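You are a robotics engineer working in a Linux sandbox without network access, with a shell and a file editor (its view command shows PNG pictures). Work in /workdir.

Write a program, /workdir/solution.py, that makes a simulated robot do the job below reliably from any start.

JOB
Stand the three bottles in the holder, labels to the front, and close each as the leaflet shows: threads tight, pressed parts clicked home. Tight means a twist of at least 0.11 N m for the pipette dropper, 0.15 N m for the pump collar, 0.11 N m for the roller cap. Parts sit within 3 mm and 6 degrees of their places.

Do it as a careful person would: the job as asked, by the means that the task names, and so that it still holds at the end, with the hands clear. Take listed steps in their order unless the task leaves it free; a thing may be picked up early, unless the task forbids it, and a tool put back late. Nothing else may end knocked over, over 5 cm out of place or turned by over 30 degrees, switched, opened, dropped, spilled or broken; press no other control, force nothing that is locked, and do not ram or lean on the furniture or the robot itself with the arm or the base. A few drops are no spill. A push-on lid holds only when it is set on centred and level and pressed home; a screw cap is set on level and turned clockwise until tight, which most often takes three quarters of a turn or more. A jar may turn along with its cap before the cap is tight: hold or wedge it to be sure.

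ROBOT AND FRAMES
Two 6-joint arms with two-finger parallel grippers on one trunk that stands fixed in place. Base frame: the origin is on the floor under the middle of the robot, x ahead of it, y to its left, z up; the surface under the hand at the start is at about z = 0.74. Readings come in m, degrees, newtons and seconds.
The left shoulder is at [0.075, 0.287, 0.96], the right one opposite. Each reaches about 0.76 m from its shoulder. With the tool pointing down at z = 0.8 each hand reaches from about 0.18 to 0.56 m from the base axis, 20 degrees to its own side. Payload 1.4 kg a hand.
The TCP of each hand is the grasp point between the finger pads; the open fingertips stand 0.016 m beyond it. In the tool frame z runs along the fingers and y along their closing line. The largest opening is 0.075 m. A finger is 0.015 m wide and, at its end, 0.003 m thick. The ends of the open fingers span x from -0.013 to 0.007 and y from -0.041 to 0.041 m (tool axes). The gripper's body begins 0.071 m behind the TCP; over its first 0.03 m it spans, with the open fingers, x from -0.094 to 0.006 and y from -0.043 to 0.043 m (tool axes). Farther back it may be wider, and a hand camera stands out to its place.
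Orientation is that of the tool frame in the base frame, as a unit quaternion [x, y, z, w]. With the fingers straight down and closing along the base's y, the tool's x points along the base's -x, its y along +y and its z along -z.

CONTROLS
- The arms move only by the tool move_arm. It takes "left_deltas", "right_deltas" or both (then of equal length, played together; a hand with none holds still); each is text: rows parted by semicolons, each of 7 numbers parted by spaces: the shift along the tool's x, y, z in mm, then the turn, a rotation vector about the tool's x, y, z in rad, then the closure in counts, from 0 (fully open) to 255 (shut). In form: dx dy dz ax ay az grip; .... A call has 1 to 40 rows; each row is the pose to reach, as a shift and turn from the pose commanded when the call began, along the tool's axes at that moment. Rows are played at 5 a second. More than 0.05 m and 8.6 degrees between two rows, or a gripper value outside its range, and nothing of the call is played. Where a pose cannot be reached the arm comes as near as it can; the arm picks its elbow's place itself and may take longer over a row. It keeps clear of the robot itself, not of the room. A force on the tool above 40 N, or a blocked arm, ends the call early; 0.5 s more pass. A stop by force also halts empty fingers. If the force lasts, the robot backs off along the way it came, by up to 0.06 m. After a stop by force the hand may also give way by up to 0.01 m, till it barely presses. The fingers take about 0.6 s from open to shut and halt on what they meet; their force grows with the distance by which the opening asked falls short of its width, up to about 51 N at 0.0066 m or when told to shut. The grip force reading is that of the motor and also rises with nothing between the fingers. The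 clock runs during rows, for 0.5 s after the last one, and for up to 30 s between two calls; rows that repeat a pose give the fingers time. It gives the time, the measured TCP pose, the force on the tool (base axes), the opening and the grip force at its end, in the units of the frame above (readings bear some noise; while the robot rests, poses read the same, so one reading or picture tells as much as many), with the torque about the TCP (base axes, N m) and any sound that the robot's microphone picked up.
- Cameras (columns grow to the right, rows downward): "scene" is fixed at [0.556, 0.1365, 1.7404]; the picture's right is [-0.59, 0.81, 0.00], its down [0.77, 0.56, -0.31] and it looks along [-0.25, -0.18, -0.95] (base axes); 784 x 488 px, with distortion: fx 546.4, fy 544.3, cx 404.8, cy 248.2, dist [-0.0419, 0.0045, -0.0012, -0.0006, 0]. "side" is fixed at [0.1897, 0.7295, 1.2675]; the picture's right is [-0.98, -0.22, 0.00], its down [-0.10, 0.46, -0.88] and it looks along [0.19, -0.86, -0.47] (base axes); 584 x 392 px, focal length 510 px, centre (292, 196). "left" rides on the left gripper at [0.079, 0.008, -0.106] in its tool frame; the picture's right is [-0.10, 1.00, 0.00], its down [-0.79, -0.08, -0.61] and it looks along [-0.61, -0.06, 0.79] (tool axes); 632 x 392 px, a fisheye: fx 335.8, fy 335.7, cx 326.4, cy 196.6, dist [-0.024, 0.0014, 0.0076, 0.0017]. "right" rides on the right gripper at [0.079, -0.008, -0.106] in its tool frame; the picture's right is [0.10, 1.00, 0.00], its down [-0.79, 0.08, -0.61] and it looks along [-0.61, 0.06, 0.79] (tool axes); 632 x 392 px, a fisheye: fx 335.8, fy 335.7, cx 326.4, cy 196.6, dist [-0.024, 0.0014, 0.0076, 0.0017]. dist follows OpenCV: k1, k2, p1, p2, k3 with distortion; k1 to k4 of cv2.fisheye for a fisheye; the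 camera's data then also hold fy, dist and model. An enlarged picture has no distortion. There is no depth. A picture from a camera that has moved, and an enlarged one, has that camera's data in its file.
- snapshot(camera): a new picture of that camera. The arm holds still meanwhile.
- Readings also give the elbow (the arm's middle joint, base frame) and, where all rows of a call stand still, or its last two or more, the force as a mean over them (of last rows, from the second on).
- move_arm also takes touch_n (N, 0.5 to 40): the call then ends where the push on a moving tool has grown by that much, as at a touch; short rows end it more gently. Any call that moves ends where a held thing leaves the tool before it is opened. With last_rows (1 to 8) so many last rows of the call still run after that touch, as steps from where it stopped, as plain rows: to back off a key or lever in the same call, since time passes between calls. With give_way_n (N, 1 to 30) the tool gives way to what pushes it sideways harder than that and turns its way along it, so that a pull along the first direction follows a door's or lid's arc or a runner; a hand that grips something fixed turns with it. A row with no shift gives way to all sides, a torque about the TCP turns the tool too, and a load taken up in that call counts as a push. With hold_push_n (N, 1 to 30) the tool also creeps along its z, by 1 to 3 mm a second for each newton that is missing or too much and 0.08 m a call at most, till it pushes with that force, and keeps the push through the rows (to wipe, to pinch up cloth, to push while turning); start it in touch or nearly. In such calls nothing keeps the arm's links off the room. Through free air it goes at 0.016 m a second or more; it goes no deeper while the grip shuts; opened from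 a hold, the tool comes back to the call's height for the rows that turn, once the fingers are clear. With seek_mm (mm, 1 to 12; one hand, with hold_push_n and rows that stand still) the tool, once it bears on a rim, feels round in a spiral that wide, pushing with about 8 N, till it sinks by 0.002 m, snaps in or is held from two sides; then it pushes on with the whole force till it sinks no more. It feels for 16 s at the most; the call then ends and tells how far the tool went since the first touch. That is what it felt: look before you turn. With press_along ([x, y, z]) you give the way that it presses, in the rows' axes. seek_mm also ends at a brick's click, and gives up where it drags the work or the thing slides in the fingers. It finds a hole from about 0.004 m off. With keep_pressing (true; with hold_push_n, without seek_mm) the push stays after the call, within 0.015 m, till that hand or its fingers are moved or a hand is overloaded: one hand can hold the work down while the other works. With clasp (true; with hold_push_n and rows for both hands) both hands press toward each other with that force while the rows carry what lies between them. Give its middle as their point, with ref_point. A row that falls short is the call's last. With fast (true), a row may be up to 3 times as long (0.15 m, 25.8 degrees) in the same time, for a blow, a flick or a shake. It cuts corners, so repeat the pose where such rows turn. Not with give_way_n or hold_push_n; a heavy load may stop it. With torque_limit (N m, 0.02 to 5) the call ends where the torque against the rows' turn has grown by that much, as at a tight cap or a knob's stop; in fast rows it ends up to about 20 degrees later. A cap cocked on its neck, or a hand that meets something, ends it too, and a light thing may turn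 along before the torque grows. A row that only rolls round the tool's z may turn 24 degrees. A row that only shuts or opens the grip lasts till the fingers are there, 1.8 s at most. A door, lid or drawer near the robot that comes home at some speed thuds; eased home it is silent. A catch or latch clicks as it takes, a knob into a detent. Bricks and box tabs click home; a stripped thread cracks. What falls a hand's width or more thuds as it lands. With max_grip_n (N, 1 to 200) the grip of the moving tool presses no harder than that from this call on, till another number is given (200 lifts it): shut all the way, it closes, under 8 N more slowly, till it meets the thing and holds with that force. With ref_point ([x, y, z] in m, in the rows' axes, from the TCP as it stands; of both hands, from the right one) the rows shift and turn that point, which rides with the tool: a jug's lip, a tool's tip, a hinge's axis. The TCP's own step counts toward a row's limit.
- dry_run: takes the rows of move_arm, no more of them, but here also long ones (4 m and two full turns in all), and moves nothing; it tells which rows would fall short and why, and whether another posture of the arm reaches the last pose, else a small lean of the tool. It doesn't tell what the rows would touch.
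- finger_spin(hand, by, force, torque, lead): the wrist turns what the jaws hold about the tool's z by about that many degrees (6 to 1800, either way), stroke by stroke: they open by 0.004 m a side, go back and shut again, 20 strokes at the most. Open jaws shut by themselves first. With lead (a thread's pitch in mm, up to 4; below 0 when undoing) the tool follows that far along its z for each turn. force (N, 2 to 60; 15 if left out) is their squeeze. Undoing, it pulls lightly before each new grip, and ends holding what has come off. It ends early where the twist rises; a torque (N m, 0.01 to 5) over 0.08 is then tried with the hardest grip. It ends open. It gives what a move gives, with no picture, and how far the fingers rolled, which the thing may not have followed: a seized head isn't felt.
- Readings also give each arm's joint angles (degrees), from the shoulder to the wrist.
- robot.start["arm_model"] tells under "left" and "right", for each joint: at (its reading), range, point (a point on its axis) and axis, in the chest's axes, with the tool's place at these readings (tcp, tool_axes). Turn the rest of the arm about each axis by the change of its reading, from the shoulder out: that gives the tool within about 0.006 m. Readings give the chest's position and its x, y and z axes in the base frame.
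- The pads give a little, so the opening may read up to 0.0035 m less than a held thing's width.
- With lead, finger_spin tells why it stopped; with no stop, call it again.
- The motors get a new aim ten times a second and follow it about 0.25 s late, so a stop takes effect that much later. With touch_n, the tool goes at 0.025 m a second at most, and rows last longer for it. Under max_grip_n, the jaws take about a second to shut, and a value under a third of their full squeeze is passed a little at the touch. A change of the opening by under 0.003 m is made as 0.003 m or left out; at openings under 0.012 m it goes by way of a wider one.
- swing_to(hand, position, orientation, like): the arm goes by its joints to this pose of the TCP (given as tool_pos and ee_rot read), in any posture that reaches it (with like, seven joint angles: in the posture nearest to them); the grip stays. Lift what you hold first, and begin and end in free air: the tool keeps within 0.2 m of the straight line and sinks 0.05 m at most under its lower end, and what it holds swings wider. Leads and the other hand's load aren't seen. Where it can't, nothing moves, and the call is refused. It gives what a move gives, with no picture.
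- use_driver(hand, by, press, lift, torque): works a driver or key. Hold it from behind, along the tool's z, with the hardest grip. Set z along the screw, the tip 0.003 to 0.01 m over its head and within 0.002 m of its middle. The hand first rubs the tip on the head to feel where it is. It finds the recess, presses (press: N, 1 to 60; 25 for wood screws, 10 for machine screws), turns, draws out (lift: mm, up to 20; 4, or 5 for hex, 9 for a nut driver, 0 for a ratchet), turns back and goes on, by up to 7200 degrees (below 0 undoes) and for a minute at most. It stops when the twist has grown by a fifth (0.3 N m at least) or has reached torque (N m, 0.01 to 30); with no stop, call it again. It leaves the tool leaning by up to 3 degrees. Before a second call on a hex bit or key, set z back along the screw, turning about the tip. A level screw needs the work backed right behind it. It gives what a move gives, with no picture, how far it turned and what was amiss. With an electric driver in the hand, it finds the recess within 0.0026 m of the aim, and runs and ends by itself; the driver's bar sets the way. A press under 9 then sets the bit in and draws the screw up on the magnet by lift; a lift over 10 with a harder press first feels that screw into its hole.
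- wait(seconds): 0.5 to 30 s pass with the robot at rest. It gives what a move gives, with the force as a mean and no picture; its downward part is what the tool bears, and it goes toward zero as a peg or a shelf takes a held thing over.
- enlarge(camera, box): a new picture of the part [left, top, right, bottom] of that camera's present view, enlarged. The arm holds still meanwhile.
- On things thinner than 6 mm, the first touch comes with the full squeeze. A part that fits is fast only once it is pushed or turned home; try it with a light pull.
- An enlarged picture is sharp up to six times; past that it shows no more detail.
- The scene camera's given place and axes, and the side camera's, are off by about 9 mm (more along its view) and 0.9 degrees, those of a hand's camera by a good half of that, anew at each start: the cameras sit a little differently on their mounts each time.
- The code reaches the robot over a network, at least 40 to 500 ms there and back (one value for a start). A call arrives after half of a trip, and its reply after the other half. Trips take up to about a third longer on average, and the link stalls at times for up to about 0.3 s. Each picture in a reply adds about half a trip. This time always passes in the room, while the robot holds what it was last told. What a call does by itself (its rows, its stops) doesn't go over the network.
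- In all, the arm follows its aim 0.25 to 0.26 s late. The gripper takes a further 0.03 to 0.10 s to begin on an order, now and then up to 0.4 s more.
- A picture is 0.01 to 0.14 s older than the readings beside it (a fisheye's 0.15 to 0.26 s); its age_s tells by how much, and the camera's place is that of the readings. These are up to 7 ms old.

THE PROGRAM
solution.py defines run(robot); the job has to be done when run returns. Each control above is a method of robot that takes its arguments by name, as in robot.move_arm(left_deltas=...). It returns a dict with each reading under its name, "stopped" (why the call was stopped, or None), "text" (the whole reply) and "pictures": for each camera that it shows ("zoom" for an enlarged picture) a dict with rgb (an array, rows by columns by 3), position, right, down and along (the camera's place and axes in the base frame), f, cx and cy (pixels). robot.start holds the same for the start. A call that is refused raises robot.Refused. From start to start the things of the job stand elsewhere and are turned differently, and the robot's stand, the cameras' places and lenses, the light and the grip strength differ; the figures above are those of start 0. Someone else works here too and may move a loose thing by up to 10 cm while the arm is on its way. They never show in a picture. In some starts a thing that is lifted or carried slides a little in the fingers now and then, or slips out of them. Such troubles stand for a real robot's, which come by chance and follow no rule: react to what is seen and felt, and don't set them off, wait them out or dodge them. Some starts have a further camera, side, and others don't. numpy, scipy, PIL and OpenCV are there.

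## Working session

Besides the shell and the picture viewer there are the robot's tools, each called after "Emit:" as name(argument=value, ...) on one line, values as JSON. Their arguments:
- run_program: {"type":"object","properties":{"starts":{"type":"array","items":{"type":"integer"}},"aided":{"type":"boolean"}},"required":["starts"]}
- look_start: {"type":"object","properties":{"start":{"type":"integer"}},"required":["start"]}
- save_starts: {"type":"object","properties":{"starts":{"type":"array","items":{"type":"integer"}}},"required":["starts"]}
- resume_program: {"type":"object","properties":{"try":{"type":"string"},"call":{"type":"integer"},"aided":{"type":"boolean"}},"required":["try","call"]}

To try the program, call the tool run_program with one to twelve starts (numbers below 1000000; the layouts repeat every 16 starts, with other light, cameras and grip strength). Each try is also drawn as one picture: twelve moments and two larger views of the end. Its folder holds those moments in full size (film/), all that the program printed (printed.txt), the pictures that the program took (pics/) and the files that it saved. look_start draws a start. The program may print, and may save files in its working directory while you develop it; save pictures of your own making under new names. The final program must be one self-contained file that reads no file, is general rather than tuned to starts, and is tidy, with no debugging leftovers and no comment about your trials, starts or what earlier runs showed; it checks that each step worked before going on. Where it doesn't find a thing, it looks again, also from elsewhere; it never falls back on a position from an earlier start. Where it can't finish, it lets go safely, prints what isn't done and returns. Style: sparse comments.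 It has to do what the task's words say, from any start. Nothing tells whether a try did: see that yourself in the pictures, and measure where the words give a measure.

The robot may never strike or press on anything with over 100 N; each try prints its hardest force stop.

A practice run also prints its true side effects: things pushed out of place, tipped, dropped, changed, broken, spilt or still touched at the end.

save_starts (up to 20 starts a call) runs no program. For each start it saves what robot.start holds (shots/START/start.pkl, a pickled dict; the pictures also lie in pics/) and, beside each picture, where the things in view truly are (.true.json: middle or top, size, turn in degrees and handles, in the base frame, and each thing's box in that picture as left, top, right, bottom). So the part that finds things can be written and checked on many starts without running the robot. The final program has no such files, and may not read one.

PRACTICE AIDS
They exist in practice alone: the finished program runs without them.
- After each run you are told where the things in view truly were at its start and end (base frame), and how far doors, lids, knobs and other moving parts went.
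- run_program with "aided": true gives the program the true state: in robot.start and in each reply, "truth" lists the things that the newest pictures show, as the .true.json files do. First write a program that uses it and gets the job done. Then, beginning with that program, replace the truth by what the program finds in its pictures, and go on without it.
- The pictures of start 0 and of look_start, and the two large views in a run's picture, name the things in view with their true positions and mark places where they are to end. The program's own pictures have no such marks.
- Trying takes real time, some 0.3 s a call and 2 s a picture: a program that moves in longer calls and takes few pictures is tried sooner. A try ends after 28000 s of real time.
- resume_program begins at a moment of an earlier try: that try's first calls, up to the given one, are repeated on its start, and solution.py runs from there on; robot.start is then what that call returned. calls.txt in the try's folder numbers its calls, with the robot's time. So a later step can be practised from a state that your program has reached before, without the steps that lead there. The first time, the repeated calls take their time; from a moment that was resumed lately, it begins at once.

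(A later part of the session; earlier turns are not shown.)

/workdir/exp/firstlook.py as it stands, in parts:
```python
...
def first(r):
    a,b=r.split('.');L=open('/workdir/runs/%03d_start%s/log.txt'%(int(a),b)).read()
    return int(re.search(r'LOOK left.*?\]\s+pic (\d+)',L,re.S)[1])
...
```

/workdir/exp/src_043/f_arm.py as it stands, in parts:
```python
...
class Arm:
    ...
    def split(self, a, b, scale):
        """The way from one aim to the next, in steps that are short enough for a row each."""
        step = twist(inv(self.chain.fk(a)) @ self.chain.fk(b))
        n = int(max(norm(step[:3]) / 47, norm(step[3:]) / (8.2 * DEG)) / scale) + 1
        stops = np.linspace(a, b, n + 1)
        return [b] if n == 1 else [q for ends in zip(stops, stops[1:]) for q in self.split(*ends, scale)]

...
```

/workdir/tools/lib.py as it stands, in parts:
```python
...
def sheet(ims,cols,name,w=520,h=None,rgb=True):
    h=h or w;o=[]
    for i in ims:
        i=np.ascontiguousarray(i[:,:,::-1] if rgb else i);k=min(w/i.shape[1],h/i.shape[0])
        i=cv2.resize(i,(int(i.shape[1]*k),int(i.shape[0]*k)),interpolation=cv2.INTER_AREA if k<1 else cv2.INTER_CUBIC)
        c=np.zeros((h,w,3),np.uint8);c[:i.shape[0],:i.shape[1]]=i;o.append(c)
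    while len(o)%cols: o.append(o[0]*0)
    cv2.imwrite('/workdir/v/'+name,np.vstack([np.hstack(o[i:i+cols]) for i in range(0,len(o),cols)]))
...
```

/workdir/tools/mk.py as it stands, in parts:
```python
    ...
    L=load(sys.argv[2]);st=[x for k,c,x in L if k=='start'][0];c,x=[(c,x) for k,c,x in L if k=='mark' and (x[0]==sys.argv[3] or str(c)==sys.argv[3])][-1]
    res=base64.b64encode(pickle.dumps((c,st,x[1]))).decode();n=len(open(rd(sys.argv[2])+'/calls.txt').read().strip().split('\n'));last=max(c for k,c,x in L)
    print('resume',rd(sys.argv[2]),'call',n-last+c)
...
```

```bash
cd /workdir && cat src/i_find.py
```

```text
# ---------------------------------------------------------------- finding

# Colours as ranges of the logarithms of red over green, blue over green, and brightness over white.
PAINTS = {
    "light": ([-0.22, -0.3, -0.6], [0.22, 0.16, 2]),
    "grey": ([-0.2, -0.2, -1.25], [0.2, 0.2, 2]),
    "black": ([-0.3, -0.4, -9], [0.4, 0.3, -0.7]),
    "brown": ([0.35, -9, -9], [9, -0.17, -0.1]),
    "green": ([-9, -9, -9], [0.0, -0.22, 2]),
    "blue": ([-9, 0.45, -9], [0.1, 9, 2]),
    "sky": ([-9, 0.16, -9], [-0.14, 0.56, 2]),
    "gold": ([0.08, -9, -0.9], [0.42, -0.4, 2]),
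}


def patch(x, y, z, half_x, half_y):
    return Box([x - half_x, y - half_y, z], [x + half_x, y + half_y, z]).skin()[::2]


def core(name, low=-99, high=99):
    P = SHAPES[name].skin() * [0.75, 0.75, 1]
    return P[(P[:, 2] >= low) & (P[:, 2] <= high)]


# The colours that tell each thing, with points that show them; the first one leads the search.
COLOURS = {
    "rack": [("sky", patch(0, 0, RACK_TOP, 22, 12))],
    "white tray": [("light", patch(0, 0, 0, 75, 100))],
    "holder": [(paint, patch(k * POCKET_PITCH, 0, 24.5, 4, 4)) for paint, k in (("green", 0), ("brown", -1), ("blue", 1))],
    "brown bottle": [("brown", core("brown bottle", 55))],
    "green bottle": [("green", core("green bottle", 55))],
    "blue bottle": [("blue", core("blue bottle", 55))],
    "dropper": [("gold", core("dropper", 55, 69)), ("black", core("dropper", 78))],
    "cap": [("black", core("cap"))],
    "collar": [("grey", core("collar"))],
    "button": [("black", core("button"))],
    "ball": [("light", core("ball"))],
    "wiper": [("light", core("wiper"))],
    "pump": [("light", core("pump", 0))],
    "cover": [("grey", core("cover"))],
}
FALLEN_COLOURS = {name: [(name.split()[0], core(name, high=24))] for name in BOTTLES}
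# Things that neither colour nor size tells from other things; they need a closer fit.
PLAIN = ("collar", "button", "ball", "wiper", "pump", "white tray", "grey tray")
TRAY_LOADS = {"white tray": (*BOTTLES, "cap", "cover"),
              "grey tray": ("rack", "dropper", "pump", "collar", "button", "ball", "wiper")}
# Places that the rack offers: its two holes, and its tray on either side.
ON_RACK = {
    "pump": [pose([x, 0, RACK_TOP]) for x in (-36, 36)],
    "dropper": [pose([x, 0, RACK_TOP - 53.2]) for x in (-36, 36)],
    "grey tray": [pose([0, y, 0]) for y in (-72, 72)],
}
# Tilts in degrees at which things are looked for. A bottle that has fallen may also lean on something.
UPRIGHT, LYING, LEANING = (0,), (90,), (108, 72, 126, 54, 28)


def paint_map(view, paint):
    if paint not in view.maps:
        dullest = view.soft.min(2)
        white = np.median(view.soft[dullest >= np.percentile(dullest, 80)], 0)
        x = np.log((view.soft + 4) / (white + 4))
        tones = np.dstack([x[..., 0] - x[..., 1], x[..., 2] - x[..., 1], x.max(2)])
        low, high = PAINTS[paint]
        view.maps[paint] = np.clip(0.5 + np.minimum(tones - low, high - tones).min(2) / 0.16, 0, 1).astype(np.float32)
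    return view.maps[paint]


def paint_share(view, paint, points):
    uv = view.project(points)
    return float(view.sample(paint_map(view, paint), uv).mean())


def colour_fit(view, colours, T):
    return np.prod([min(1.0, paint_share(view, paint, apply(T, P)) / 0.55) for paint, P in colours])


def rests(name, tilt):
    """The poses in which a thing may rest on the level zero with its axis so tilted, at every turn that looks different."""
    solid = SHAPES[name]
    hull, radius = solid.hull(), bounds(solid)[1]
    if tilt:
        R = rot([0, {("wiper", 90): 71, ("pump", 90): 82}.get((name, tilt), tilt) * DEG, 0])
        resting = pose([0, 0, -(hull @ R[2]).min()], R)
        sweep, step = 2 * np.pi, min(20 * DEG, 4.5 / radius)
    else:
        resting = np.eye(4)
        sweep = 0.1 if isinstance(solid, Lathe) else np.pi / 2 if "bottle" in name else 2 * np.pi if name == "holder" else np.pi
        step = min(15 * DEG, 7.0 / radius)
    return [pose(R=rot_z(a)) @ resting for a in np.linspace(0, sweep, int(np.ceil(sweep / step)), endpoint=False)]


def likely_places(view, camera, name, tilt, most):
    """Slides the thing's outline over the parts of the picture that have its colour; the best poses in the room."""
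    colours = FALLEN_COLOURS[name] if name in BOTTLES and tilt > 45 else COLOURS[name]
    solid, (paint, points), poses, level = SHAPES[name], colours[0], rests(name, tilt), FIXTURES.get(name, TABLE + 2)
    key, radius, hull = points.mean(0), bounds(solid)[1], solid.hull()
    height = apply(poses[0], key)[2]
    pixel = (camera[2, 3] - level - height) / view.f * 1.1
    shrink = int(np.clip(round(radius / 45 / pixel), 1, 4))
    view, pixel = view.reduced(shrink), pixel * shrink
    blur = max(3, int(np.ptp(points, axis=0)[:2].min() / pixel))
    fits = cv2.blur(paint_map(view, paint), (blur, blur)) > 0.35
    fits &= cv2.blur(view.edge_maps(1).max(0), (int(2 * radius / pixel),) * 2) > 0.2
    uv = np.argwhere(fits[::2, ::2])[:, ::-1] * 2
    places = view.on_level(camera, uv, level + height)
    near = np.linalg.norm(places - camera[:3, 3], axis=1) < 620
    tiles = (uv[near] // (110 if shrink < 3 else 55)) @ [1, 100]
    back, found = inv(camera), []
    for tile in np.unique(tiles):
        here = places[near][tiles == tile]
        for rest in poses:
            T = shifted(rest, here.mean(0) - apply(rest, key))
            score = view.match(solid, back @ T, (here - here.mean(0)) @ back[:3, :3].T, 1, most=60, whole=True)
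            T = shifted(T, here[score.argmax()] - here.mean(0))
            found.append((score.max() * colour_fit(view, colours, back @ T), T))
    best = []
    for score, T in sorted(found, key=lambda pair: -pair[0]):
        apart = [np.abs(apply(T, hull) - apply(B, hull)).max() for B in best]
        if score > 0.2 and len(best) < most and min(apart, default=np.inf) > 4 + radius / 4:
            best.append(T)
    return best


def suppose(cell, arm, thing, T):
    """Takes the thing to be where a picture suggests; T rests on the middle level between table and tray."""
    centre, fixture = apply(T, thing.middle), thing.name in FIXTURES
    level = FIXTURES.get(thing.name, TRAY_FLOOR if cell.in_tray(centre) else TABLE + 1)
    T = raised(T, level - FIXTURES.get(thing.name, TABLE + 2))
    if fixture or (stands(T) and cell.in_tray(centre, 12)):
        cov = doubt(60, 0.2, 0.15, 5) if fixture else doubt(60, 0.4, 1.5, 8)
    else:
        cov = doubt(60, 2, 2, 8) if stands(T) else doubt(60, 5, 9, 7)
    thing.put(cell.belief.room, T, about(T, centre, cov))
    seen, H, _ = cell.belief.relative(arm.camera, thing)
    across = np.linalg.svd(apply(seen, thing.middle)[None])[2][1:]
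    H = across @ seen[:3, :3] @ adjoint(pose(-thing.middle))[:3] @ H
    cell.belief.assume(H, np.zeros(2), [1 + thing.radius / 40] * 2)


def place_guess(cell, arm, thing, parent, T):
    thing.forget_label()
    if parent is None:
        suppose(cell, arm, thing, T)
    elif parent.name == "rack":
        thing.put(parent, T, doubt(1.2, 0.3, 1 * (thing.name not in FIXTURES), 0.3))
    else:
        thing.put(parent, T, doubt(0.7, 2.5, 1.5, 2) if T[2, 2] == 1 else doubt(2, 3, 5, 2))


def overlaps(cell, thing):
    P = apply(thing.pose(), thing.skin * [0.7, 0.7, 1])
    others = [t for t in cell.known() if thing not in (t, t.parent)]
    return any(t.solid.inside(apply(inv(t.pose()), P)).mean() > 0.15 for t in others if thing.parent is cell.belief.room)


def lacks_neck(cell, arm, view, bottle, T):
    """A bottle's outline hardly tells its ends apart, but the colour where the neck should be does."""
    P = apply(T, core(bottle.name, SHOULDER + 3))
    P = P[~view.hidden(P, [(BOTTLE_BODY, T), *cell.blockers(arm, bottle)])]
    return len(P) > 10 and paint_share(view, COLOURS[bottle.name][0][0], P) < 0.35


def test_guess(cell, arm, view, thing, parent, T):
    """How well the picture bears a guess out, all round the outline and over enough of it, and the sighting."""
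    place_guess(cell, arm, thing, parent, T)
    sighting = None if overlaps(cell, thing) else cell.sight(view, arm, thing)
    if not sighting or not sighting.support:
        return 0.0, None
    fit, plain = sighting.fit, thing.name in PLAIN and parent is not cell.things["rack"]
    if not stands(T):
        plain = thing.name not in ("dropper", "pump")
    whole = len(view.visible_edges(thing.solid, fit.T, [(parent.solid, fit.T @ inv(T))] if parent else (), 4.0, True)[0])
    score = min(fit.support, fit.weakest + (0.2 if plain else 0.3)) * min(1.0, fit.count / max(whole, 1) / 0.65)
    if thing.name in BOTTLES and lacks_neck(cell, arm, view, thing, fit.T):
        score -= 0.2
    if parent and parent.name in BOTTLES and colour_fit(view, COLOURS[thing.name], fit.T) < 0.4:
        score -= 0.2
    return score + 0.1 * (not plain), sighting


def guesses_for(cell, arm, view, thing, tilts):
    name, camera, guesses = thing.name, arm.camera.pose(), []
    rack, seat = cell.things["rack"], cell.seats.get(name)
    for tilt in tilts:
        if not tilt and name in ON_RACK:
            guesses += [(rack, T) for T in ON_RACK[name] if rack.known]
        elif name in BOTTLES or tilt not in LEANING:
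            guesses += [(None, T) for T in likely_places(view, camera, name, tilt, 2 if tilt in LEANING else 4)]
    if seat and seat.base.known and thing.last_seen is not None:
        if colour_fit(view, COLOURS[name], inv(camera) @ seat.pose(seat.rest)) > 0.4:
            cocked = [turned(pose(seat.entry * UP), 14 * DEG * rot_z(a)[0], seat.lip * UP) for a in SPINS[::6]]
            guesses += [(seat.base, seat.local @ T) for T in [pose(seat.rest / 2 * UP), *cocked * (seat.entry < 30)]]
    return guesses


def confirmed(cell, arm, thing):
    """A part that has fallen over or is away from the work has to show alike from two sides: one view may mistake
    its ends, or take a picture on the leaflet for it."""
    centre, axis, eye = thing.centre(), thing.pose()[:3, 2], arm.camera.place()
    twice = any(norm(centre - c) < 18 and axis @ a > 0.9 and norm(eye - e) > 80 for c, a, e in thing.glimpses)
    thing.glimpses.append((centre, axis, eye))
    fallen = thing.last_seen is not None and not stands(thing.pose())
    return twice or not (fallen or (len(cell.trays()) == 2 and cell.room().within(centre) < -10))


def cut_off(arm, view, centre, radius):
    P = apply(inv(arm.camera.pose()), centre)
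    return not view.shows(view.project(P), 0.7 * radius * view.f / P[2])


def search(cell, arm, view, things, tilts, least):
    """Looks for things in a wide picture. A part counts as found once a close picture bears it out."""
    guesses = [(test_guess(cell, arm, view, thing, *guess)[0], thing.centre(), thing, *guess)
               for thing in things if not thing.known for guess in guesses_for(cell, arm, view, thing, tilts)]
    guesses = sorted((g for g in guesses if g[0] > least - 0.15), key=lambda g: -g[0])
    if guesses: dbg(' guesses', tilts, [(g[2].name, round(g[0], 2), np.round(g[1][:2]).tolist(), round(np.arccos(g[4][2, 2]) / DEG)) for g in guesses])  #D
    while guesses:
        promise, centre, thing, *_ = guesses[0]
        near = [norm(g[1] - centre) < max(14, thing.radius * (g[2] is thing and len(tilts) > 1)) for g in guesses]
        rivals = [g[2:] for g, is_rival in zip(guesses, near) if is_rival]
        close = view if thing.name in FIXTURES else arm.picture(centre, 1.15 * thing.span)
        scores, sightings = zip(*[test_guess(cell, arm, close, *rival) for rival in rivals])
        dbg(' rivals', [(g[0].name, round(s, 2), round(np.arccos(g[2][2, 2]) / DEG)) for g, s in zip(rivals, scores)])  #D
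        if max(scores) > least:
            thing, *guess = rivals[np.argmax(scores)]
            place_guess(cell, arm, thing, *guess)
            sightings[np.argmax(scores)].learn()
            thing.known = thing.name in FIXTURES or confirmed(cell, arm, thing)
            if thing.known and thing.name in BOTTLES and stands(thing.pose()):
                read_label(cell, arm, close, thing)
            dbg(' FOUND' if thing.known else ' GLIMPSED', thing.name, thing.centre(), thing.pose()[:3, 2], TRUTH(thing.name))  #D
        elif promise > least - 0.1 and thing.last_seen is not None and cut_off(arm, close, centre, thing.radius):
            if cell.room().within(centre) > -10 and all(norm(centre - c) > 30 for c, *_ in thing.glimpses):
                thing.glimpses.append((centre, np.zeros(3), arm.camera.place()))
        guesses = [g for g, is_rival in zip(guesses, near) if not (is_rival or g[2].known)]


def read_label(cell, arm, view, bottle):
    """Rules out the bottle's faces that show no print, and turns its axes so that its front is one of the others."""
    area = np.array([[x, -17.6, z] for x in np.linspace(-10, 10, 21) for z in np.linspace(36, 52, 17)])
    seen, prints = inv(arm.camera.pose()) @ bottle.pose(), {}
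    for face in sorted(bottle.faces):
        T = seen @ pose(R=rot_z(face * np.pi / 2))
        P = apply(T, area)
        shown = view.shows(view.project(P)) & ~view.hidden(P, cell.blockers(arm, bottle))
        pixels = T[:3, 1] @ unit(P.mean(0)) * view.f / norm(P.mean(0))
        if pixels > 0.6 and shown.mean() > 0.7:
            slope = view.sample(view.slope, view.project(P[shown])).mean() - 1.2 * view.grain
            prints[face] = slope * np.sqrt(pixels) / np.linalg.norm(view.sample(view.soft, view.project(P[shown])).mean(0))
    dbg('  label', bottle.name, {k: round(float(v), 3) for k, v in prints.items()})  #D
    faces = bottle.faces - {face for face, amount in prints.items() if amount < 0.007} or {0, 1, 2, 3}
    if prints and max(prints.values()) > 0.022:
        faces = {max(prints, key=prints.get)}
    bottle.rename_axes(min(faces) * np.pi / 2 * UP)
    bottle.faces = {face - min(faces) for face in faces}


def lookout(cell, arm, target, turn=0.0, distance=380.0, slant=14 * DEG):
    """Takes the camera to a distance from the target, with the target slanted from the fingers' line."""
    options = []
    for lean in LEANS[5:10]:
        T = tool_pose([0, 0, 0], bearing(target - arm.chain.base) + turn, lean)
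        T = shifted(T, target - apply(T, arm.mount[:3, 3] + distance * np.array([-np.sin(slant), 0, np.cos(slant)])))
        options.append((posture_cost(arm, cell.room(), T, arm.opening, 0) + (lean / (15 * DEG)) ** 2, T))
    cost, T = min(options, key=lambda option: option[0])
    if cost < 20:
        cell.make_way(arm)
        cell.travel(arm, arm.reach(T), WIDEST)
        cell.look_at_fingers(arm)
    return cost < 20


def in_plain_view(cell, arm, view, thing):
    P = apply(inv(arm.camera.pose()), thing.points()[::7])
    return (view.shows(view.project(P), 12) & ~view.hidden(P, cell.blockers(arm, thing))).mean() > 0.85


def look_over(cell, arm, place, wanted, least):
    """Checks what is known about a place, and looks for the wanted things there."""
    dbg('LOOK', arm.side, place, [t.name for t in wanted if not t.known])  #D
    view = arm.picture(place, 380)
    for thing in cell.known():
        if thing.name in FIXTURES:
            cell.see(view, arm, thing)
        elif thing.loose() and norm(thing.centre() - place) < 140 and in_plain_view(cell, arm, view, thing):
            if not (cell.see(view, arm, thing, 0.4) or cell.look(arm, thing.centre(), 1.3 * thing.span, thing)[0]):
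                thing.lose()
    fixtures = [t for t in cell.things.values() if t.name in FIXTURES and t in wanted]
    lost = [t for t in cell.things.values() if t.name not in FIXTURES and t.last_seen is not None]
    parts = [t for t in cell.things.values() if t in wanted and t not in fixtures + lost and not t.known]
    for thing in fixtures:
        search(cell, arm, view, [thing], UPRIGHT, least)
    search(cell, arm, view, [t for t in parts if t.name == "dropper"], LYING, least)
    search(cell, arm, view, parts, UPRIGHT, least)
    if sum(not t.known for t in parts) <= 3:
        search(cell, arm, view, [t for t in parts if t.name != "dropper"], LYING, least)
    search(cell, arm, view, lost, UPRIGHT + LYING + LEANING, least)
    if any(t.known for t in parts):
        search(cell, arm, view, fixtures, UPRIGHT, least)


def table_places(near):
    places = [np.array([x, y, TABLE]) for x in (460, 300, 600) for y in range(-500, 501, 250)]
    return sorted(places, key=lambda place: norm(place - near))


def look_at_place(cell, place, turn, wanted, least=0.56, arms=None):
    for arm in arms or cell.arms[::1 if place[1] > -20 else -1]:
        if lookout(cell, arm, place, turn):
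            return look_over(cell, arm, place, wanted, least)


def survey(cell):
    """Each arm looks at the holder and then at the tray on its side."""
    for arm in cell.arms:
        cell.park(arm)
        cell.look_at_fingers(arm)
    for y in (-140, 0):
        if not cell.holder.known:
            look_at_place(cell, np.array([460, y, TABLE]), 0, [cell.holder])
    find(cell, cell.holder)
    for arm, (name, load) in list(zip(cell.arms, TRAY_LOADS.items()))[::-1]:
        tray, parts = cell.things[name], [cell.things[part] for part in load]
        for turn in (0, 0.5, -0.5):
            if lookout(cell, arm, cell.holder.place(), turn) and all(cell.look(arm, cell.holder.place(), 380, cell.holder)):
                break
        place = cell.holder.place() + [-20, np.sign(arm.chain.base[1]) * 260, 0]
        for turn in (0, 0, 0.8, -0.8):
            look_at_place(cell, place, turn, [tray, *parts], arms=[arm])
            seen = [thing.place()[:2] for thing in parts if thing.known]
            if len(seen) == len(parts) and tray.known:
                break
            if tray.known or seen:
                place = np.r_[tray.place()[:2] if tray.known else np.mean(seen, 0), TABLE]


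def views_for(cell, thing):
    """Where to look for a thing: where it was last seen, from several sides, and then all over the table, less strictly."""
    homes = [t.place() for t in cell.trays() if thing.name in TRAY_LOADS[t.name]]
    near = thing.last_seen if thing.last_seen is not None else (homes + [np.array([460, 0, TABLE])])[0]
    views = [(near, turn, 0.56) for turn in (0, 0.9, -0.9)] + [(place, 0, 0.56) for place in table_places(near)[:5]]
    return views + [(near, turn, 0.48) for turn in (0.45, -0.45)] + [(place, 0.4, 0.5) for place in table_places(near)]


def look_for(cell, thing, views):
    for place, turn, least in views:
        before = len(thing.glimpses)
        if not thing.known:
            look_at_place(cell, place, turn, [thing], least)
        for other in (0.7, -0.7, 0) if len(thing.glimpses) > before else ():
            if not thing.known and abs(other - turn) > 0.4:
                look_at_place(cell, np.r_[thing.glimpses[-1][0][:2], TABLE], other, [thing], least)
    thing.missed = False


def find(cell, thing):
    look_for(cell, thing, views_for(cell, thing))
    if not thing.known:
        raise Lost("the %s is nowhere to be seen" % thing.name)


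def look_for_missed(cell):
    """What has just gone missing may be in a hand's way, so it is looked for at once."""
    for thing in cell.things.values():
        if thing.missed:
            look_for(cell, thing, views_for(cell, thing)[:3])


def find_label(cell, bottle):
    """Looks at the faces that may bear the label, from the handiest sides first, until one is left."""
    tried = []
    while len(bottle.faces) > 1:
        views = []
        for face, arm, aside in product(bottle.faces, cell.arms, (0, 0.6, -0.6, 1.0, -1.0)):
            heading = bearing(bottle.pose()[:3, 1]) + face * np.pi / 2 + aside
            turn = wrap(heading - bearing(bottle.place() - arm.chain.base))
            if all(arm is not other or abs(turn - before) > 0.3 for other, before in tried):
                views.append((abs(turn) + abs(aside) + (face > 0) + norm(bottle.place() - arm.chain.base) / 200, arm, turn))
        if not views:
            return
        tried.append(min(views, key=lambda view: view[0])[1:])
        arm, turn = tried[-1]
        if lookout(cell, arm, bottle.centre(), turn, 240, 32 * DEG):
            view = arm.picture(bottle.centre(), 1.2 * bottle.span)
            if not cell.see(view, arm, bottle, 0.4):
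                bottle.lose()
                raise Failed("the %s isn't where it was" % bottle.name)
            read_label(cell, arm, view, bottle)
```

```bash
cd /workdir && cat > tools/sheet.py <<'E'
import sys,glob,cv2,numpy as np
# sheet.py RUN.START call_from call_to [step] [size] : pictures that a final build took
r,s=sys.argv[1].split('.');d='/workdir/runs/%03d_start%s'%(int(r),s)
calls=[l.split() for l in open(d+'/calls.txt')]
E=[(int(c[0]),c[1]) for c in calls if c[-1]=='enlarge']
F=sorted([f for f in glob.glob(d+'/pics/*.png') if not f.split('/')[-1].startswith('000_')],key=lambda f:int(f.split('/')[-1].split('_')[0]))
a,b=int(sys.argv[2]),int(sys.argv[3]);step=int(sys.argv[4]) if len(sys.argv)>4 else 1;n=int(sys.argv[5]) if len(sys.argv)>5 else 260
sel=[(c,t,f) for (c,t),f in zip(E,F) if a<=c<=b][::step]
ims=[]
for c,t,f in sel:
    im=cv2.imread(f);k=n/max(im.shape[:2]);im=cv2.resize(im,None,fx=k,fy=k,interpolation=cv2.INTER_AREA);o=np.zeros((n,n,3),np.uint8);o[:im.shape[0],:im.shape[1]]=im[:n,:n]
    cv2.putText(o,'%d %ss'%(c,t.split('.')[0]),(3,14),0,0.45,(0,255,255),1);ims.append(o)
w=1560//n
while len(ims)%w: ims.append(np.zeros((n,n,3),np.uint8))
cv2.imwrite('/workdir/v/a.jpg',np.vstack([np.hstack(ims[i:i+w]) for i in range(0,len(ims),w)]));print(len(E),len(F),len(sel))
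E
python3 tools/sheet.py 43.1006 0 135 1 195; ls runs/043_start1006/pics | sed -n 9,12p
```

```text
834 834 56
003_zoom.json
003_zoom.png
007_zoom.json
007_zoom.png
```

View /workdir/v/a.jpg

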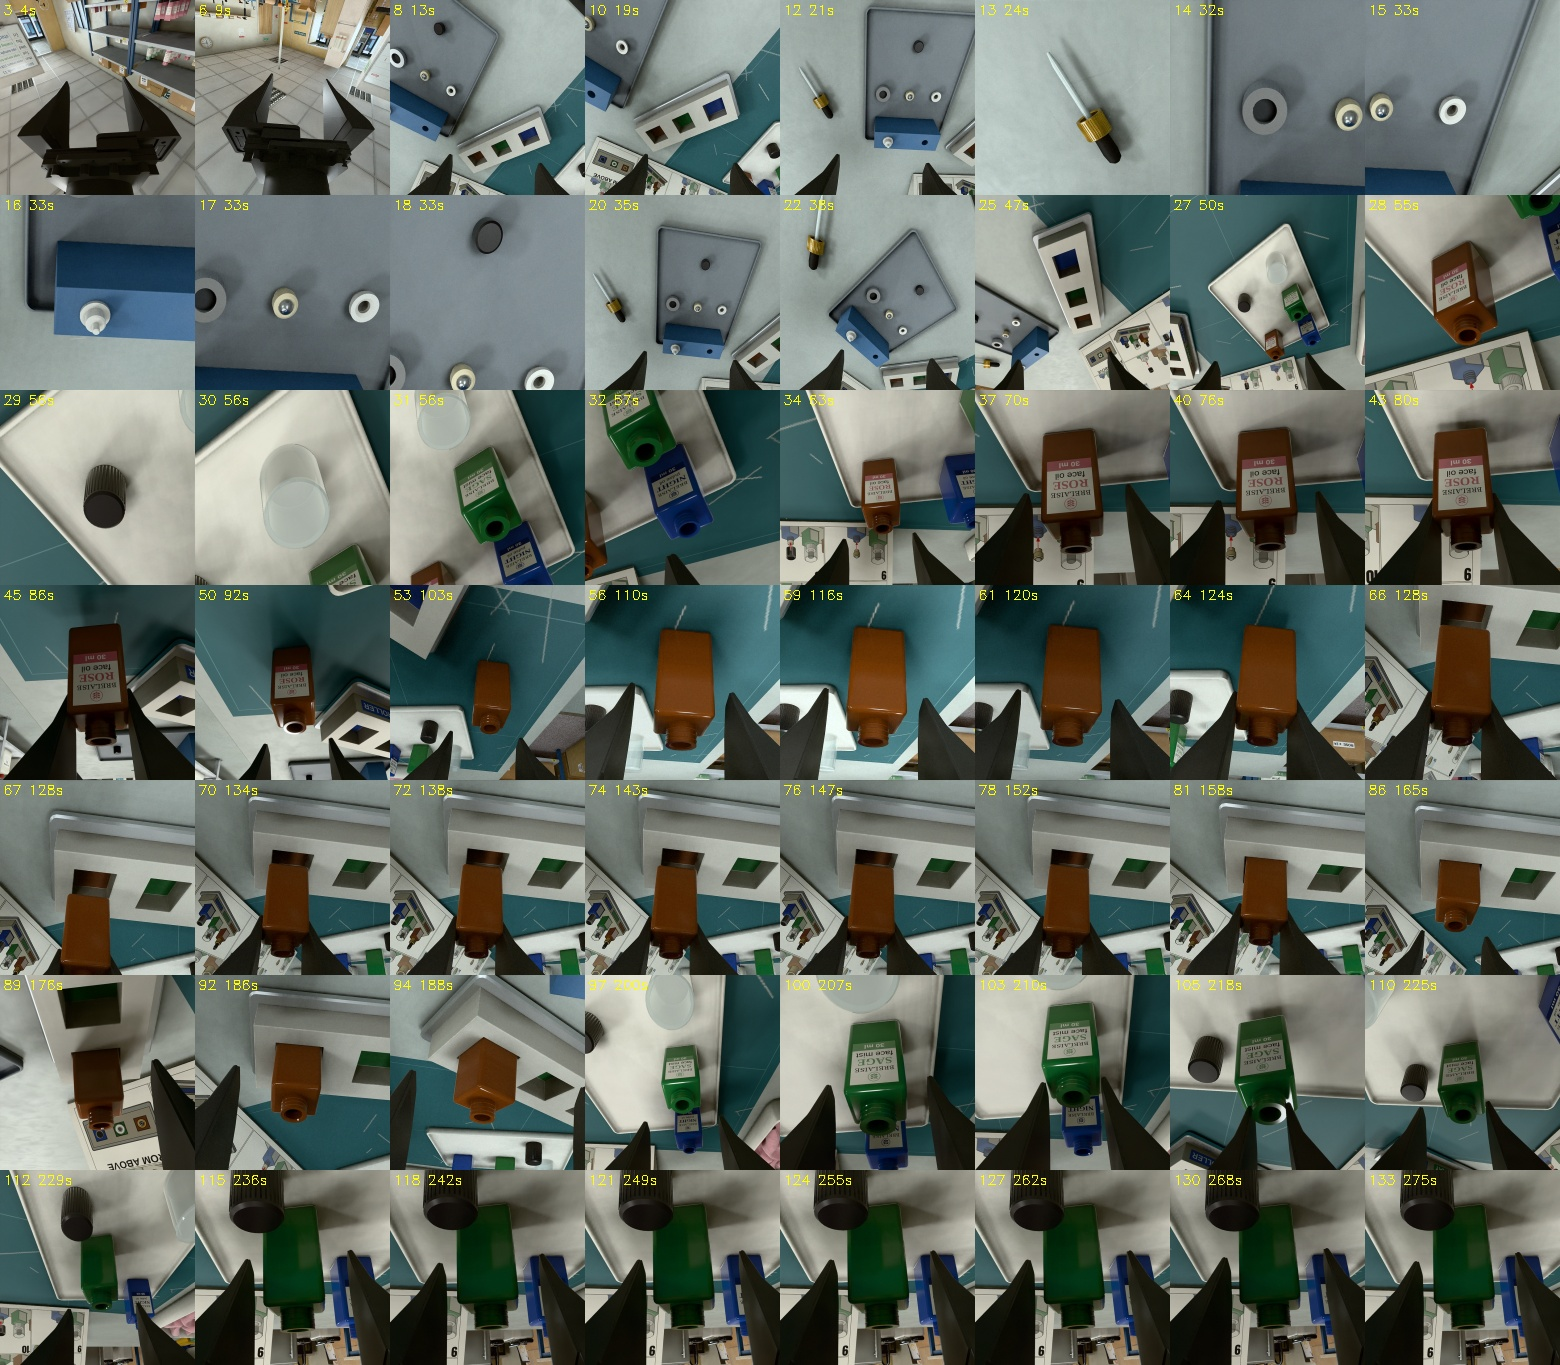

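```bash
cd /workdir && python3 tools/sheet.py 43.1006 135 1100 7 195
```

```text
834 834 44
```

View /workdir/v/a.jpg

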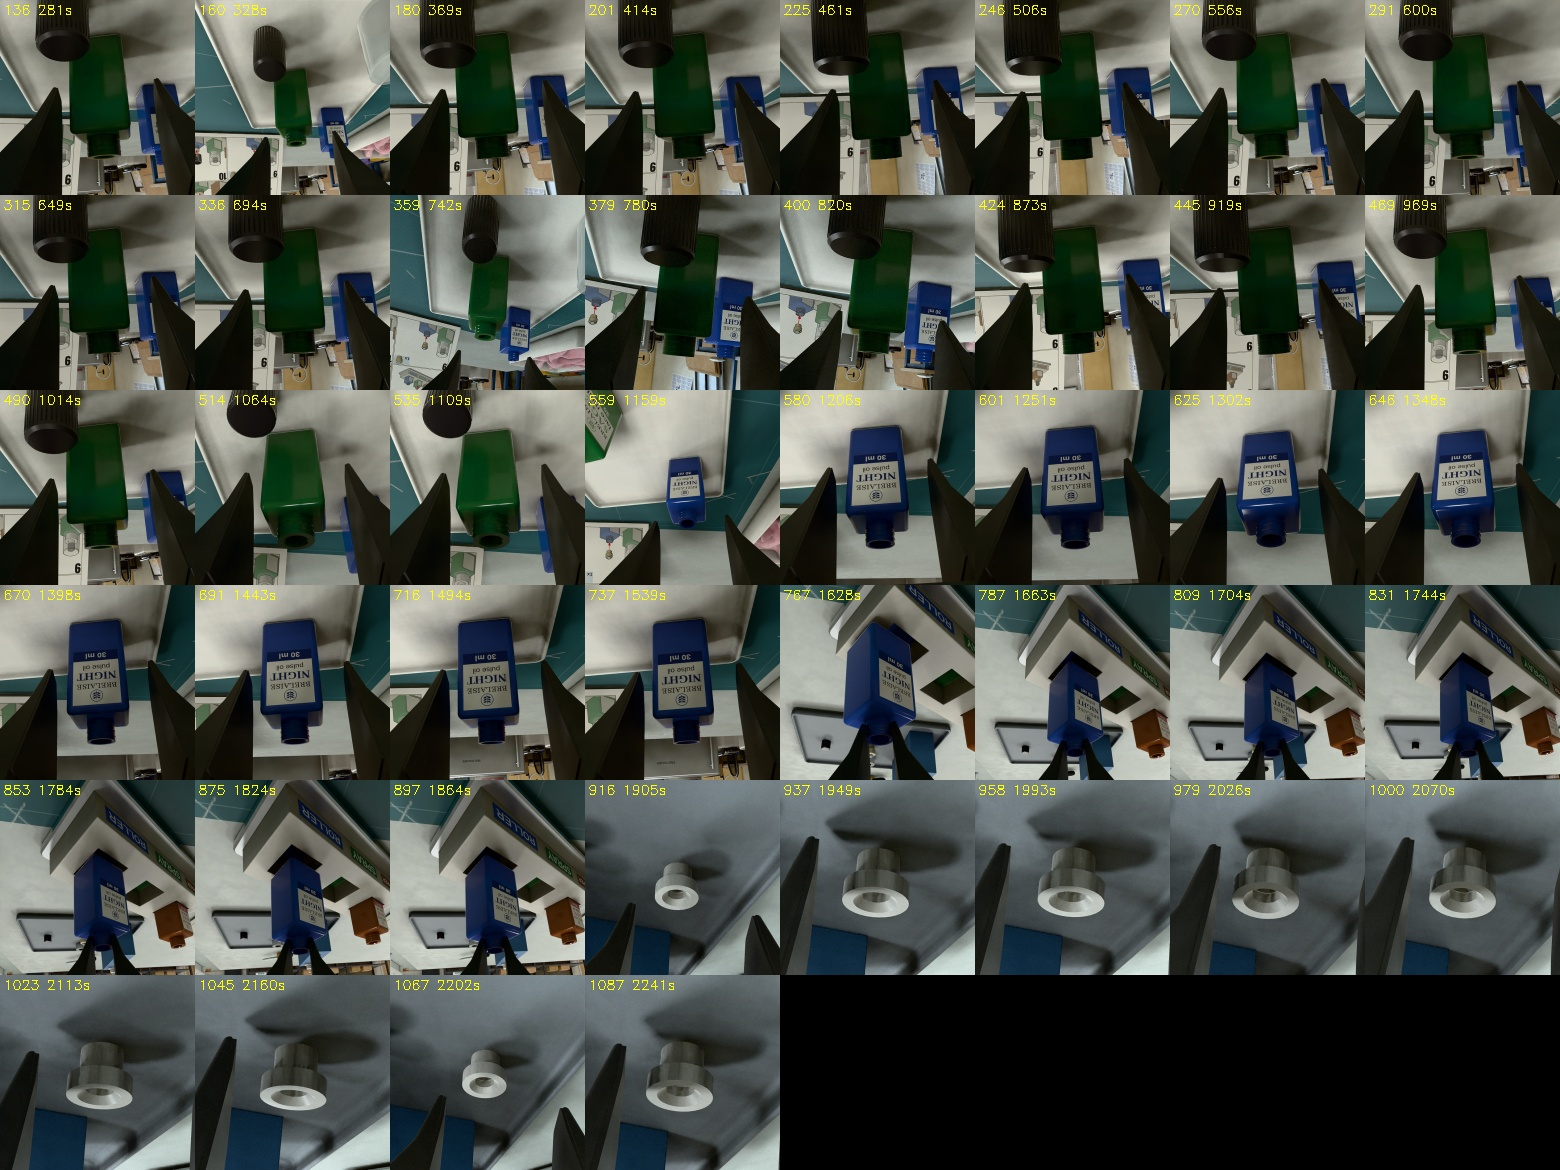

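```bash
cd /workdir && for s in 1000 1001 1002 1003 1004 1005 1006 1007 1008 1013 1014 1015; do echo $s $(grep -E "swing_to|wait" runs/043_start$s/calls.txt | awk '{printf "%s%s ", $1, substr($4,1,1)}' | cut -c1-200); done; cat runs/0[34]*/log.txt | grep TEXT | sed -E 's/^\[[0-9]+\] +//; s/-?[0-9]+(\.[0-9]+)?/N/g' | cut -c1-260 | sort | uniq -c | sort -rn | head -30; sed -n '95,114p' runs/043_start1006/calls.txt | tr '\n' ';'
```

```text
1000 1s 4s 157w 276w 449w 467w
1001 1s 4s 32w 431w 488w 508w 525w 527w 560w 650w 662w 714w 762w 804w 923w 942w
1002 1s 4s
1003 1s 4s 529w
1004 1s 4w 6s 216w 321w 361w
1005 1s 4s 324w
1006 1s 4s 155w 205w 253w 301w 349w 407w 458w 506w 554w 602w 650w 698w 747w 959w 1013w 1061w 1112w 1308w 1475w 1640w 1802w 1965w 1993w 2027w 2030w 2031s 2033s 2127w 2145w 2247w
1007 1s 4s 123w 191w 221w 228w 367w
1008 1s 4s 316w 317s 319s 324w
1013 1s 4s 449w
1014 1s 4s 200w 201s 203s
1015 1s 4s
    219 TEXT ['heard: snap']
     46 TEXT ['heard: thud']
      6 TEXT ['stopped in row N (right hand): the held thing left the tool; the commanded pose is now the measured one']
      6 TEXT ['stopped in row N (left hand): the held thing left the tool; the commanded pose is now the measured one']
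      4 TEXT ['stopped in row N (right hand): the arm was blocked (hand on something outside); the commanded pose is now the measured one']
      3 TEXT ['heard: snap', 'stopped in row N (right hand): the arm was blocked; the commanded pose is now the measured one']
      2 TEXT ['stopped in row N (left hand): the arm was blocked (hand on something outside); the commanded pose is now the measured one']
      1 TEXT ['stopped in row N (left hand): the force on the tool passed its limit at N N (the readings are from after the stop); the commanded pose is now the measured one']
      1 TEXT ['right hand out of reach, approached as far as the arm can: row N (row N: joint N at its end (N is at the shoulder); short by N m and N degrees)']
      1 TEXT ['heard: thud, thud, thud']
      1 TEXT ['heard: snap', 'stopped in row N (right hand): the force on the tool passed its limit at N N (the readings are from after the stop); the commanded pose is now the measured one']
      1 TEXT ['heard: snap', 'stopped in row N (right hand): the arm was blocked (hand on something outside); the commanded pose is now the measured one']
      1 TEXT ['heard: pop']
      1 TEXT ["right hand out of reach, approached as far as the arm can: row N (row N: the arm would meet the robot's body; short by N m and N degrees)"]
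      1 TEXT ["right hand out of reach, approached as far as the arm can: row N (row N: the arm would meet the robot's body; short by N m and N degrees)", 'heard: snap']
      1 TEXT ["left hand out of reach, approached as far as the arm can: row N (row N: the arm can't take that pose from this posture; short by N m and N degrees)"]
95 196.2 s move_arm;96 200.4 s move_arm;97 200.5 s enlarge;98 202.4 s move_arm;99 207.4 s move_arm;100 207.5 s enlarge;101 209.4 s move_arm;102 210.6 s move_arm;103 210.7 s enlarge;104 218.7 s move_arm;105 218.8 s enlarge;106 221.2 s move_arm;107 222.3 s move_arm;108 223.7 s move_arm;109 224.9 s move_arm;110 225.0 s enlarge;111 229.6 s move_arm;112 229.7 s enlarge;113 231.4 s move_arm;114 236.4 s move_arm;
```

```bash
cd /workdir && cat > exp/probe.py <<'E'
import numpy as np
def run(robot):
    print(robot.start['stopped'],'|',[l[:150] for l in robot.start['text'].split('\n') if not l.startswith(('chest','right_f','right_w','right_e','left_e','left_wr','truth'))])
    for side in ('right','left'):
        g=round(255*(1-robot.start[side+'_width']/0.075));g=min(255,max(0,g))
        if side=='left': break
        rows=['%.2f 0 %.2f %.4f %.4f %.4f %d'%(s*12,s*12,s*.03,s*.03,s*.03,g) for s in [(-1)**i*(1-i/24) for i in range(25)]+[0]]
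        r=robot.move_arm(**{side+'_deltas':';'.join(rows)},fast=True)
        print(side,robot.start[side+'_joint angles'],'->',r[side+'_joint angles'])
E
cp exp/probe.py solution.py
```

```text
(no output)
```

Emit:
resume_program(try="runs/043_start1006", call=111)

```text
start 1006: the program ran to its end; ended at 235 s after 1 calls; force stops 0; side effects: none; picture: runs/045_start1006/film.png
truly, at the start (base frame, m): capping holder middle [0.522, -0.071, 0.758], turned 150.0 degrees; dropper show bottle middle [0.582, 0.172, 0.781], turned -78.0 degrees; spray show bottle middle [0.496, 0.239, 0.781], turned -78.0 degrees; roller show bottle middle [0.569, 0.255, 0.781], turned -78.0 degrees; spray pump middle [0.542, -0.306, 0.789], turned -90.0 degrees; neck wiper middle [0.475, -0.22, 0.75], turned -90.0 degrees; pipette dropper middle [0.484, -0.446, 0.753], turned 116.0 degrees; pump collar middle [0.475, -0.32, 0.751], turned -90.0 degrees; spray button middle [0.402, -0.27, 0.751], turned -90.0 degrees; spray cover middle [0.43, 0.224, 0.767], turned -78.0 degrees; roller ball middle [0.475, -0.27, 0.755], turned -90.0 degrees; roller cap middle [0.47, 0.147, 0.759], turned -78.0 degrees; closure tray middle [0.47, -0.27, 0.774], turned -90.0 degrees
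truly, at the end (base frame, m): capping holder middle [0.522, -0.071, 0.758], turned 150.0 degrees; dropper show bottle middle [0.576, -0.107, 0.791], turned 150.0 degrees; spray show bottle middle [0.511, 0.177, 0.781], turned -156.0 degrees; roller show bottle middle [0.569, 0.255, 0.781], turned -78.0 degrees; spray pump middle [0.542, -0.306, 0.789], turned -90.0 degrees; neck wiper middle [0.475, -0.22, 0.75], turned -90.0 degrees; pipette dropper middle [0.484, -0.446, 0.753], turned 116.0 degrees; pump collar middle [0.475, -0.32, 0.751], turned -90.0 degrees; spray button middle [0.402, -0.27, 0.751], turned -90.0 degrees; spray cover middle [0.43, 0.224, 0.767], turned -78.0 degrees; roller ball middle [0.475, -0.27, 0.755], turned -90.0 degrees; roller cap middle [0.47, 0.147, 0.759], turned -78.0 degrees; show bottle tray middle [0.51, 0.199, 0.745], turned -78.0 degrees; show bottle leaflet middle [0.774, -0.004, 0.873], turned -89.0 degrees; face cloth middle [0.646, 0.466, 0.758], its own corners [[0.744, 0.554, 0.756], [0.555, 0.555, 0.747], [0.546, 0.403, 0.747], [0.744, 0.376, 0.751]], 39% lying open; face cloth tray middle [0.645, 0.465, 0.76], turned -90.0 degrees
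None | ['clock: 229.6', 'left_tool_pos: [0.4997, 0.1758, 0.8306]', 'left_force: [0.9, 0.3, 3.8]', 'left_width: 0.0592', 'left_finger_force: 0.1', 'left_joint angles: [19.8, 35.2, 0.0, 94.3, 28.9, 110.6, 40.0]', 'right_tool_pos: [0.4917, -0.5687, 1.209]', 'right_joint angles: [-31.8, -0.6, 0.0, 98.0, -7.7, 90.3, 0.2]', "left joints allow a turn about the tool's z of: [160.0, -70.0]"]
right [-31.8, -0.6, 0.0, 98.0, -7.7, 90.3, 0.2] -> [-31.9, -0.4, 0.0, 98.0, -7.7, 90.2, 0.3]
```

Emit:
resume_program(try="runs/043_start1006", call=99)

```text
start 1006: the program ran to its end; ended at 213 s after 1 calls; force stops 0; side effects: none; picture: runs/046_start1006/film.png
truly, at the start (base frame, m): capping holder middle [0.522, -0.071, 0.758], turned 150.0 degrees; dropper show bottle middle [0.582, 0.172, 0.781], turned -78.0 degrees; spray show bottle middle [0.496, 0.239, 0.781], turned -78.0 degrees; roller show bottle middle [0.569, 0.255, 0.781], turned -78.0 degrees; spray pump middle [0.542, -0.306, 0.789], turned -90.0 degrees; neck wiper middle [0.475, -0.22, 0.75], turned -90.0 degrees; pipette dropper middle [0.484, -0.446, 0.753], turned 116.0 degrees; pump collar middle [0.475, -0.32, 0.751], turned -90.0 degrees; spray button middle [0.402, -0.27, 0.751], turned -90.0 degrees; spray cover middle [0.43, 0.224, 0.767], turned -78.0 degrees; roller ball middle [0.475, -0.27, 0.755], turned -90.0 degrees; roller cap middle [0.47, 0.147, 0.759], turned -78.0 degrees; closure tray middle [0.47, -0.27, 0.774], turned -90.0 degrees
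truly, at the end (base frame, m): capping holder middle [0.522, -0.071, 0.758], turned 150.0 degrees; dropper show bottle middle [0.576, -0.107, 0.791], turned 150.0 degrees; spray show bottle middle [0.496, 0.239, 0.781], turned -78.0 degrees; roller show bottle middle [0.569, 0.255, 0.781], turned -78.0 degrees; spray pump middle [0.542, -0.306, 0.789], turned -90.0 degrees; neck wiper middle [0.475, -0.22, 0.75], turned -90.0 degrees; pipette dropper middle [0.484, -0.446, 0.753], turned 116.0 degrees; pump collar middle [0.475, -0.32, 0.751], turned -90.0 degrees; spray button middle [0.402, -0.27, 0.751], turned -90.0 degrees; spray cover middle [0.43, 0.224, 0.767], turned -78.0 degrees; roller ball middle [0.475, -0.27, 0.755], turned -90.0 degrees; roller cap middle [0.47, 0.147, 0.759], turned -78.0 degrees; show bottle tray middle [0.509, 0.199, 0.745], turned -78.0 degrees; face cloth middle [0.646, 0.466, 0.758], its own corners [[0.744, 0.554, 0.756], [0.555, 0.555, 0.747], [0.546, 0.403, 0.747], [0.744, 0.376, 0.751]], 39% lying open; face cloth tray middle [0.645, 0.465, 0.76], turned -90.0 degrees; show bottle leaflet middle [0.774, -0.004, 0.873], turned -89.0 degrees
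None | ['clock: 207.4', 'left_tool_pos: [0.4936, 0.2407, 0.802]', 'left_force: [-0.2, -0.5, -0.3]', 'left_width: 0.0588', 'left_finger_force: 0.1', 'left_joint angles: [7.1, 43.6, 0.0, 84.7, 40.5, 93.4, 20.5]', 'right_tool_pos: [0.4916, -0.5689, 1.2096]', 'right_joint angles: [-31.8, -0.6, 0.0, 97.9, -7.7, 90.4, 0.3]', "left joints allow a turn about the tool's z of: [140.0, -100.0]"]
right [-31.8, -0.6, 0.0, 97.9, -7.7, 90.4, 0.3] -> [-32.0, -1.0, 0.0, 98.4, -8.1, 90.7, 0.7]
```

Emit:
resume_program(try="runs/043_start1006", call=104)

```text
start 1006: the program ran to its end; ended at 224 s after 1 calls; force stops 0; side effects: spray bottle is still touched; picture: runs/047_start1006/film.png
truly, at the start (base frame, m): capping holder middle [0.522, -0.071, 0.758], turned 150.0 degrees; dropper show bottle middle [0.582, 0.172, 0.781], turned -78.0 degrees; spray show bottle middle [0.496, 0.239, 0.781], turned -78.0 degrees; roller show bottle middle [0.569, 0.255, 0.781], turned -78.0 degrees; spray pump middle [0.542, -0.306, 0.789], turned -90.0 degrees; neck wiper middle [0.475, -0.22, 0.75], turned -90.0 degrees; pipette dropper middle [0.484, -0.446, 0.753], turned 116.0 degrees; pump collar middle [0.475, -0.32, 0.751], turned -90.0 degrees; spray button middle [0.402, -0.27, 0.751], turned -90.0 degrees; spray cover middle [0.43, 0.224, 0.767], turned -78.0 degrees; roller ball middle [0.475, -0.27, 0.755], turned -90.0 degrees; roller cap middle [0.47, 0.147, 0.759], turned -78.0 degrees; closure tray middle [0.47, -0.27, 0.774], turned -90.0 degrees
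truly, at the end (base frame, m): capping holder middle [0.522, -0.071, 0.758], turned 150.0 degrees; dropper show bottle middle [0.576, -0.107, 0.791], turned 150.0 degrees; spray show bottle middle [0.527, 0.172, 0.834], turned -158.0 degrees; roller show bottle middle [0.569, 0.255, 0.781], turned -78.0 degrees; spray pump middle [0.542, -0.306, 0.789], turned -90.0 degrees; neck wiper middle [0.475, -0.22, 0.75], turned -90.0 degrees; pipette dropper middle [0.484, -0.446, 0.753], turned 116.0 degrees; pump collar middle [0.475, -0.32, 0.751], turned -90.0 degrees; spray button middle [0.402, -0.27, 0.751], turned -90.0 degrees; spray cover middle [0.43, 0.224, 0.767], turned -78.0 degrees; roller ball middle [0.475, -0.27, 0.755], turned -90.0 degrees; roller cap middle [0.47, 0.147, 0.759], turned -78.0 degrees; show bottle tray middle [0.509, 0.199, 0.745], turned -78.0 degrees; show bottle leaflet middle [0.774, -0.004, 0.873], turned -89.0 degrees; face cloth middle [0.646, 0.466, 0.758], its own corners [[0.744, 0.554, 0.756], [0.555, 0.555, 0.747], [0.546, 0.403, 0.747], [0.744, 0.376, 0.751]], 39% lying open; face cloth tray middle [0.645, 0.465, 0.76], turned -90.0 degrees
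None | ['clock: 218.2', 'left_tool_pos: [0.5238, 0.1768, 0.8558]', 'left_force: [6.7, -1.2, 1.6]', 'left_width: 0.0338', 'left_finger_force: 31.3', 'left_joint angles: [14.1, 52.0, 0.0, 56.6, 64.9, 76.0, -51.8]', 'right_tool_pos: [0.4909, -0.5694, 1.2093]', 'right_joint angles: [-31.9, -0.7, 0.0, 98.1, -7.8, 90.4, 0.3]', "left joints allow a turn about the tool's z of: [60.0, -170.0]"]
right [-31.9, -0.7, 0.0, 98.1, -7.8, 90.4, 0.3] -> [-32.1, -1.3, 0.0, 98.6, -8.1, 90.8, 0.7]
```

Emit:
resume_program(try="runs/043_start1006", call=108)

```text
start 1006: the program ran to its end; ended at 229 s after 1 calls; force stops 0; side effects: none; picture: runs/048_start1006/film.png
truly, at the start (base frame, m): capping holder middle [0.522, -0.071, 0.758], turned 150.0 degrees; dropper show bottle middle [0.582, 0.172, 0.781], turned -78.0 degrees; spray show bottle middle [0.496, 0.239, 0.781], turned -78.0 degrees; roller show bottle middle [0.569, 0.255, 0.781], turned -78.0 degrees; spray pump middle [0.542, -0.306, 0.789], turned -90.0 degrees; neck wiper middle [0.475, -0.22, 0.75], turned -90.0 degrees; pipette dropper middle [0.484, -0.446, 0.753], turned 116.0 degrees; pump collar middle [0.475, -0.32, 0.751], turned -90.0 degrees; spray button middle [0.402, -0.27, 0.751], turned -90.0 degrees; spray cover middle [0.43, 0.224, 0.767], turned -78.0 degrees; roller ball middle [0.475, -0.27, 0.755], turned -90.0 degrees; roller cap middle [0.47, 0.147, 0.759], turned -78.0 degrees; closure tray middle [0.47, -0.27, 0.774], turned -90.0 degrees
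truly, at the end (base frame, m): capping holder middle [0.522, -0.071, 0.758], turned 150.0 degrees; dropper show bottle middle [0.576, -0.107, 0.791], turned 150.0 degrees; spray show bottle middle [0.515, 0.174, 0.781], turned -160.0 degrees; roller show bottle middle [0.569, 0.255, 0.781], turned -78.0 degrees; spray pump middle [0.542, -0.306, 0.789], turned -90.0 degrees; neck wiper middle [0.475, -0.22, 0.75], turned -90.0 degrees; pipette dropper middle [0.484, -0.446, 0.753], turned 116.0 degrees; pump collar middle [0.475, -0.32, 0.751], turned -90.0 degrees; spray button middle [0.402, -0.27, 0.751], turned -90.0 degrees; spray cover middle [0.43, 0.224, 0.767], turned -78.0 degrees; roller ball middle [0.475, -0.27, 0.755], turned -90.0 degrees; roller cap middle [0.47, 0.147, 0.759], turned -78.0 degrees; show bottle tray middle [0.509, 0.199, 0.745], turned -78.0 degrees; show bottle leaflet middle [0.774, -0.004, 0.873], turned -89.0 degrees; face cloth middle [0.646, 0.466, 0.758], its own corners [[0.744, 0.554, 0.756], [0.555, 0.555, 0.747], [0.546, 0.403, 0.747], [0.744, 0.376, 0.751]], 39% lying open; face cloth tray middle [0.645, 0.465, 0.76], turned -90.0 degrees
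None | ['clock: 223.2', 'left_tool_pos: [0.513, 0.1779, 0.8224]', 'left_force: [-3.1, 0.8, -1.0]', 'left_mean force: [-2.95, 1.47, -1.68]', 'left_width: 0.0468', 'left_finger_force: 0.1', 'left_joint angles: [14.4, 51.7, 0.0, 64.9, 58.2, 76.2, -53.6]', 'right_tool_pos: [0.4905, -0.5696, 1.2096]', 'right_mean force: [3.68, -1.81, 2.23]', 'right_joint angles: [-31.9, -0.7, 0.0, 98.1, -7.8, 90.4, 0.3]', "left joints allow a turn about the tool's z of: [60.0, -180.0]"]
right [-31.9, -0.7, 0.0, 98.1, -7.8, 90.4, 0.3] -> [-32.1, -1.1, 0.0, 98.5, -8.2, 90.7, 0.7]
```

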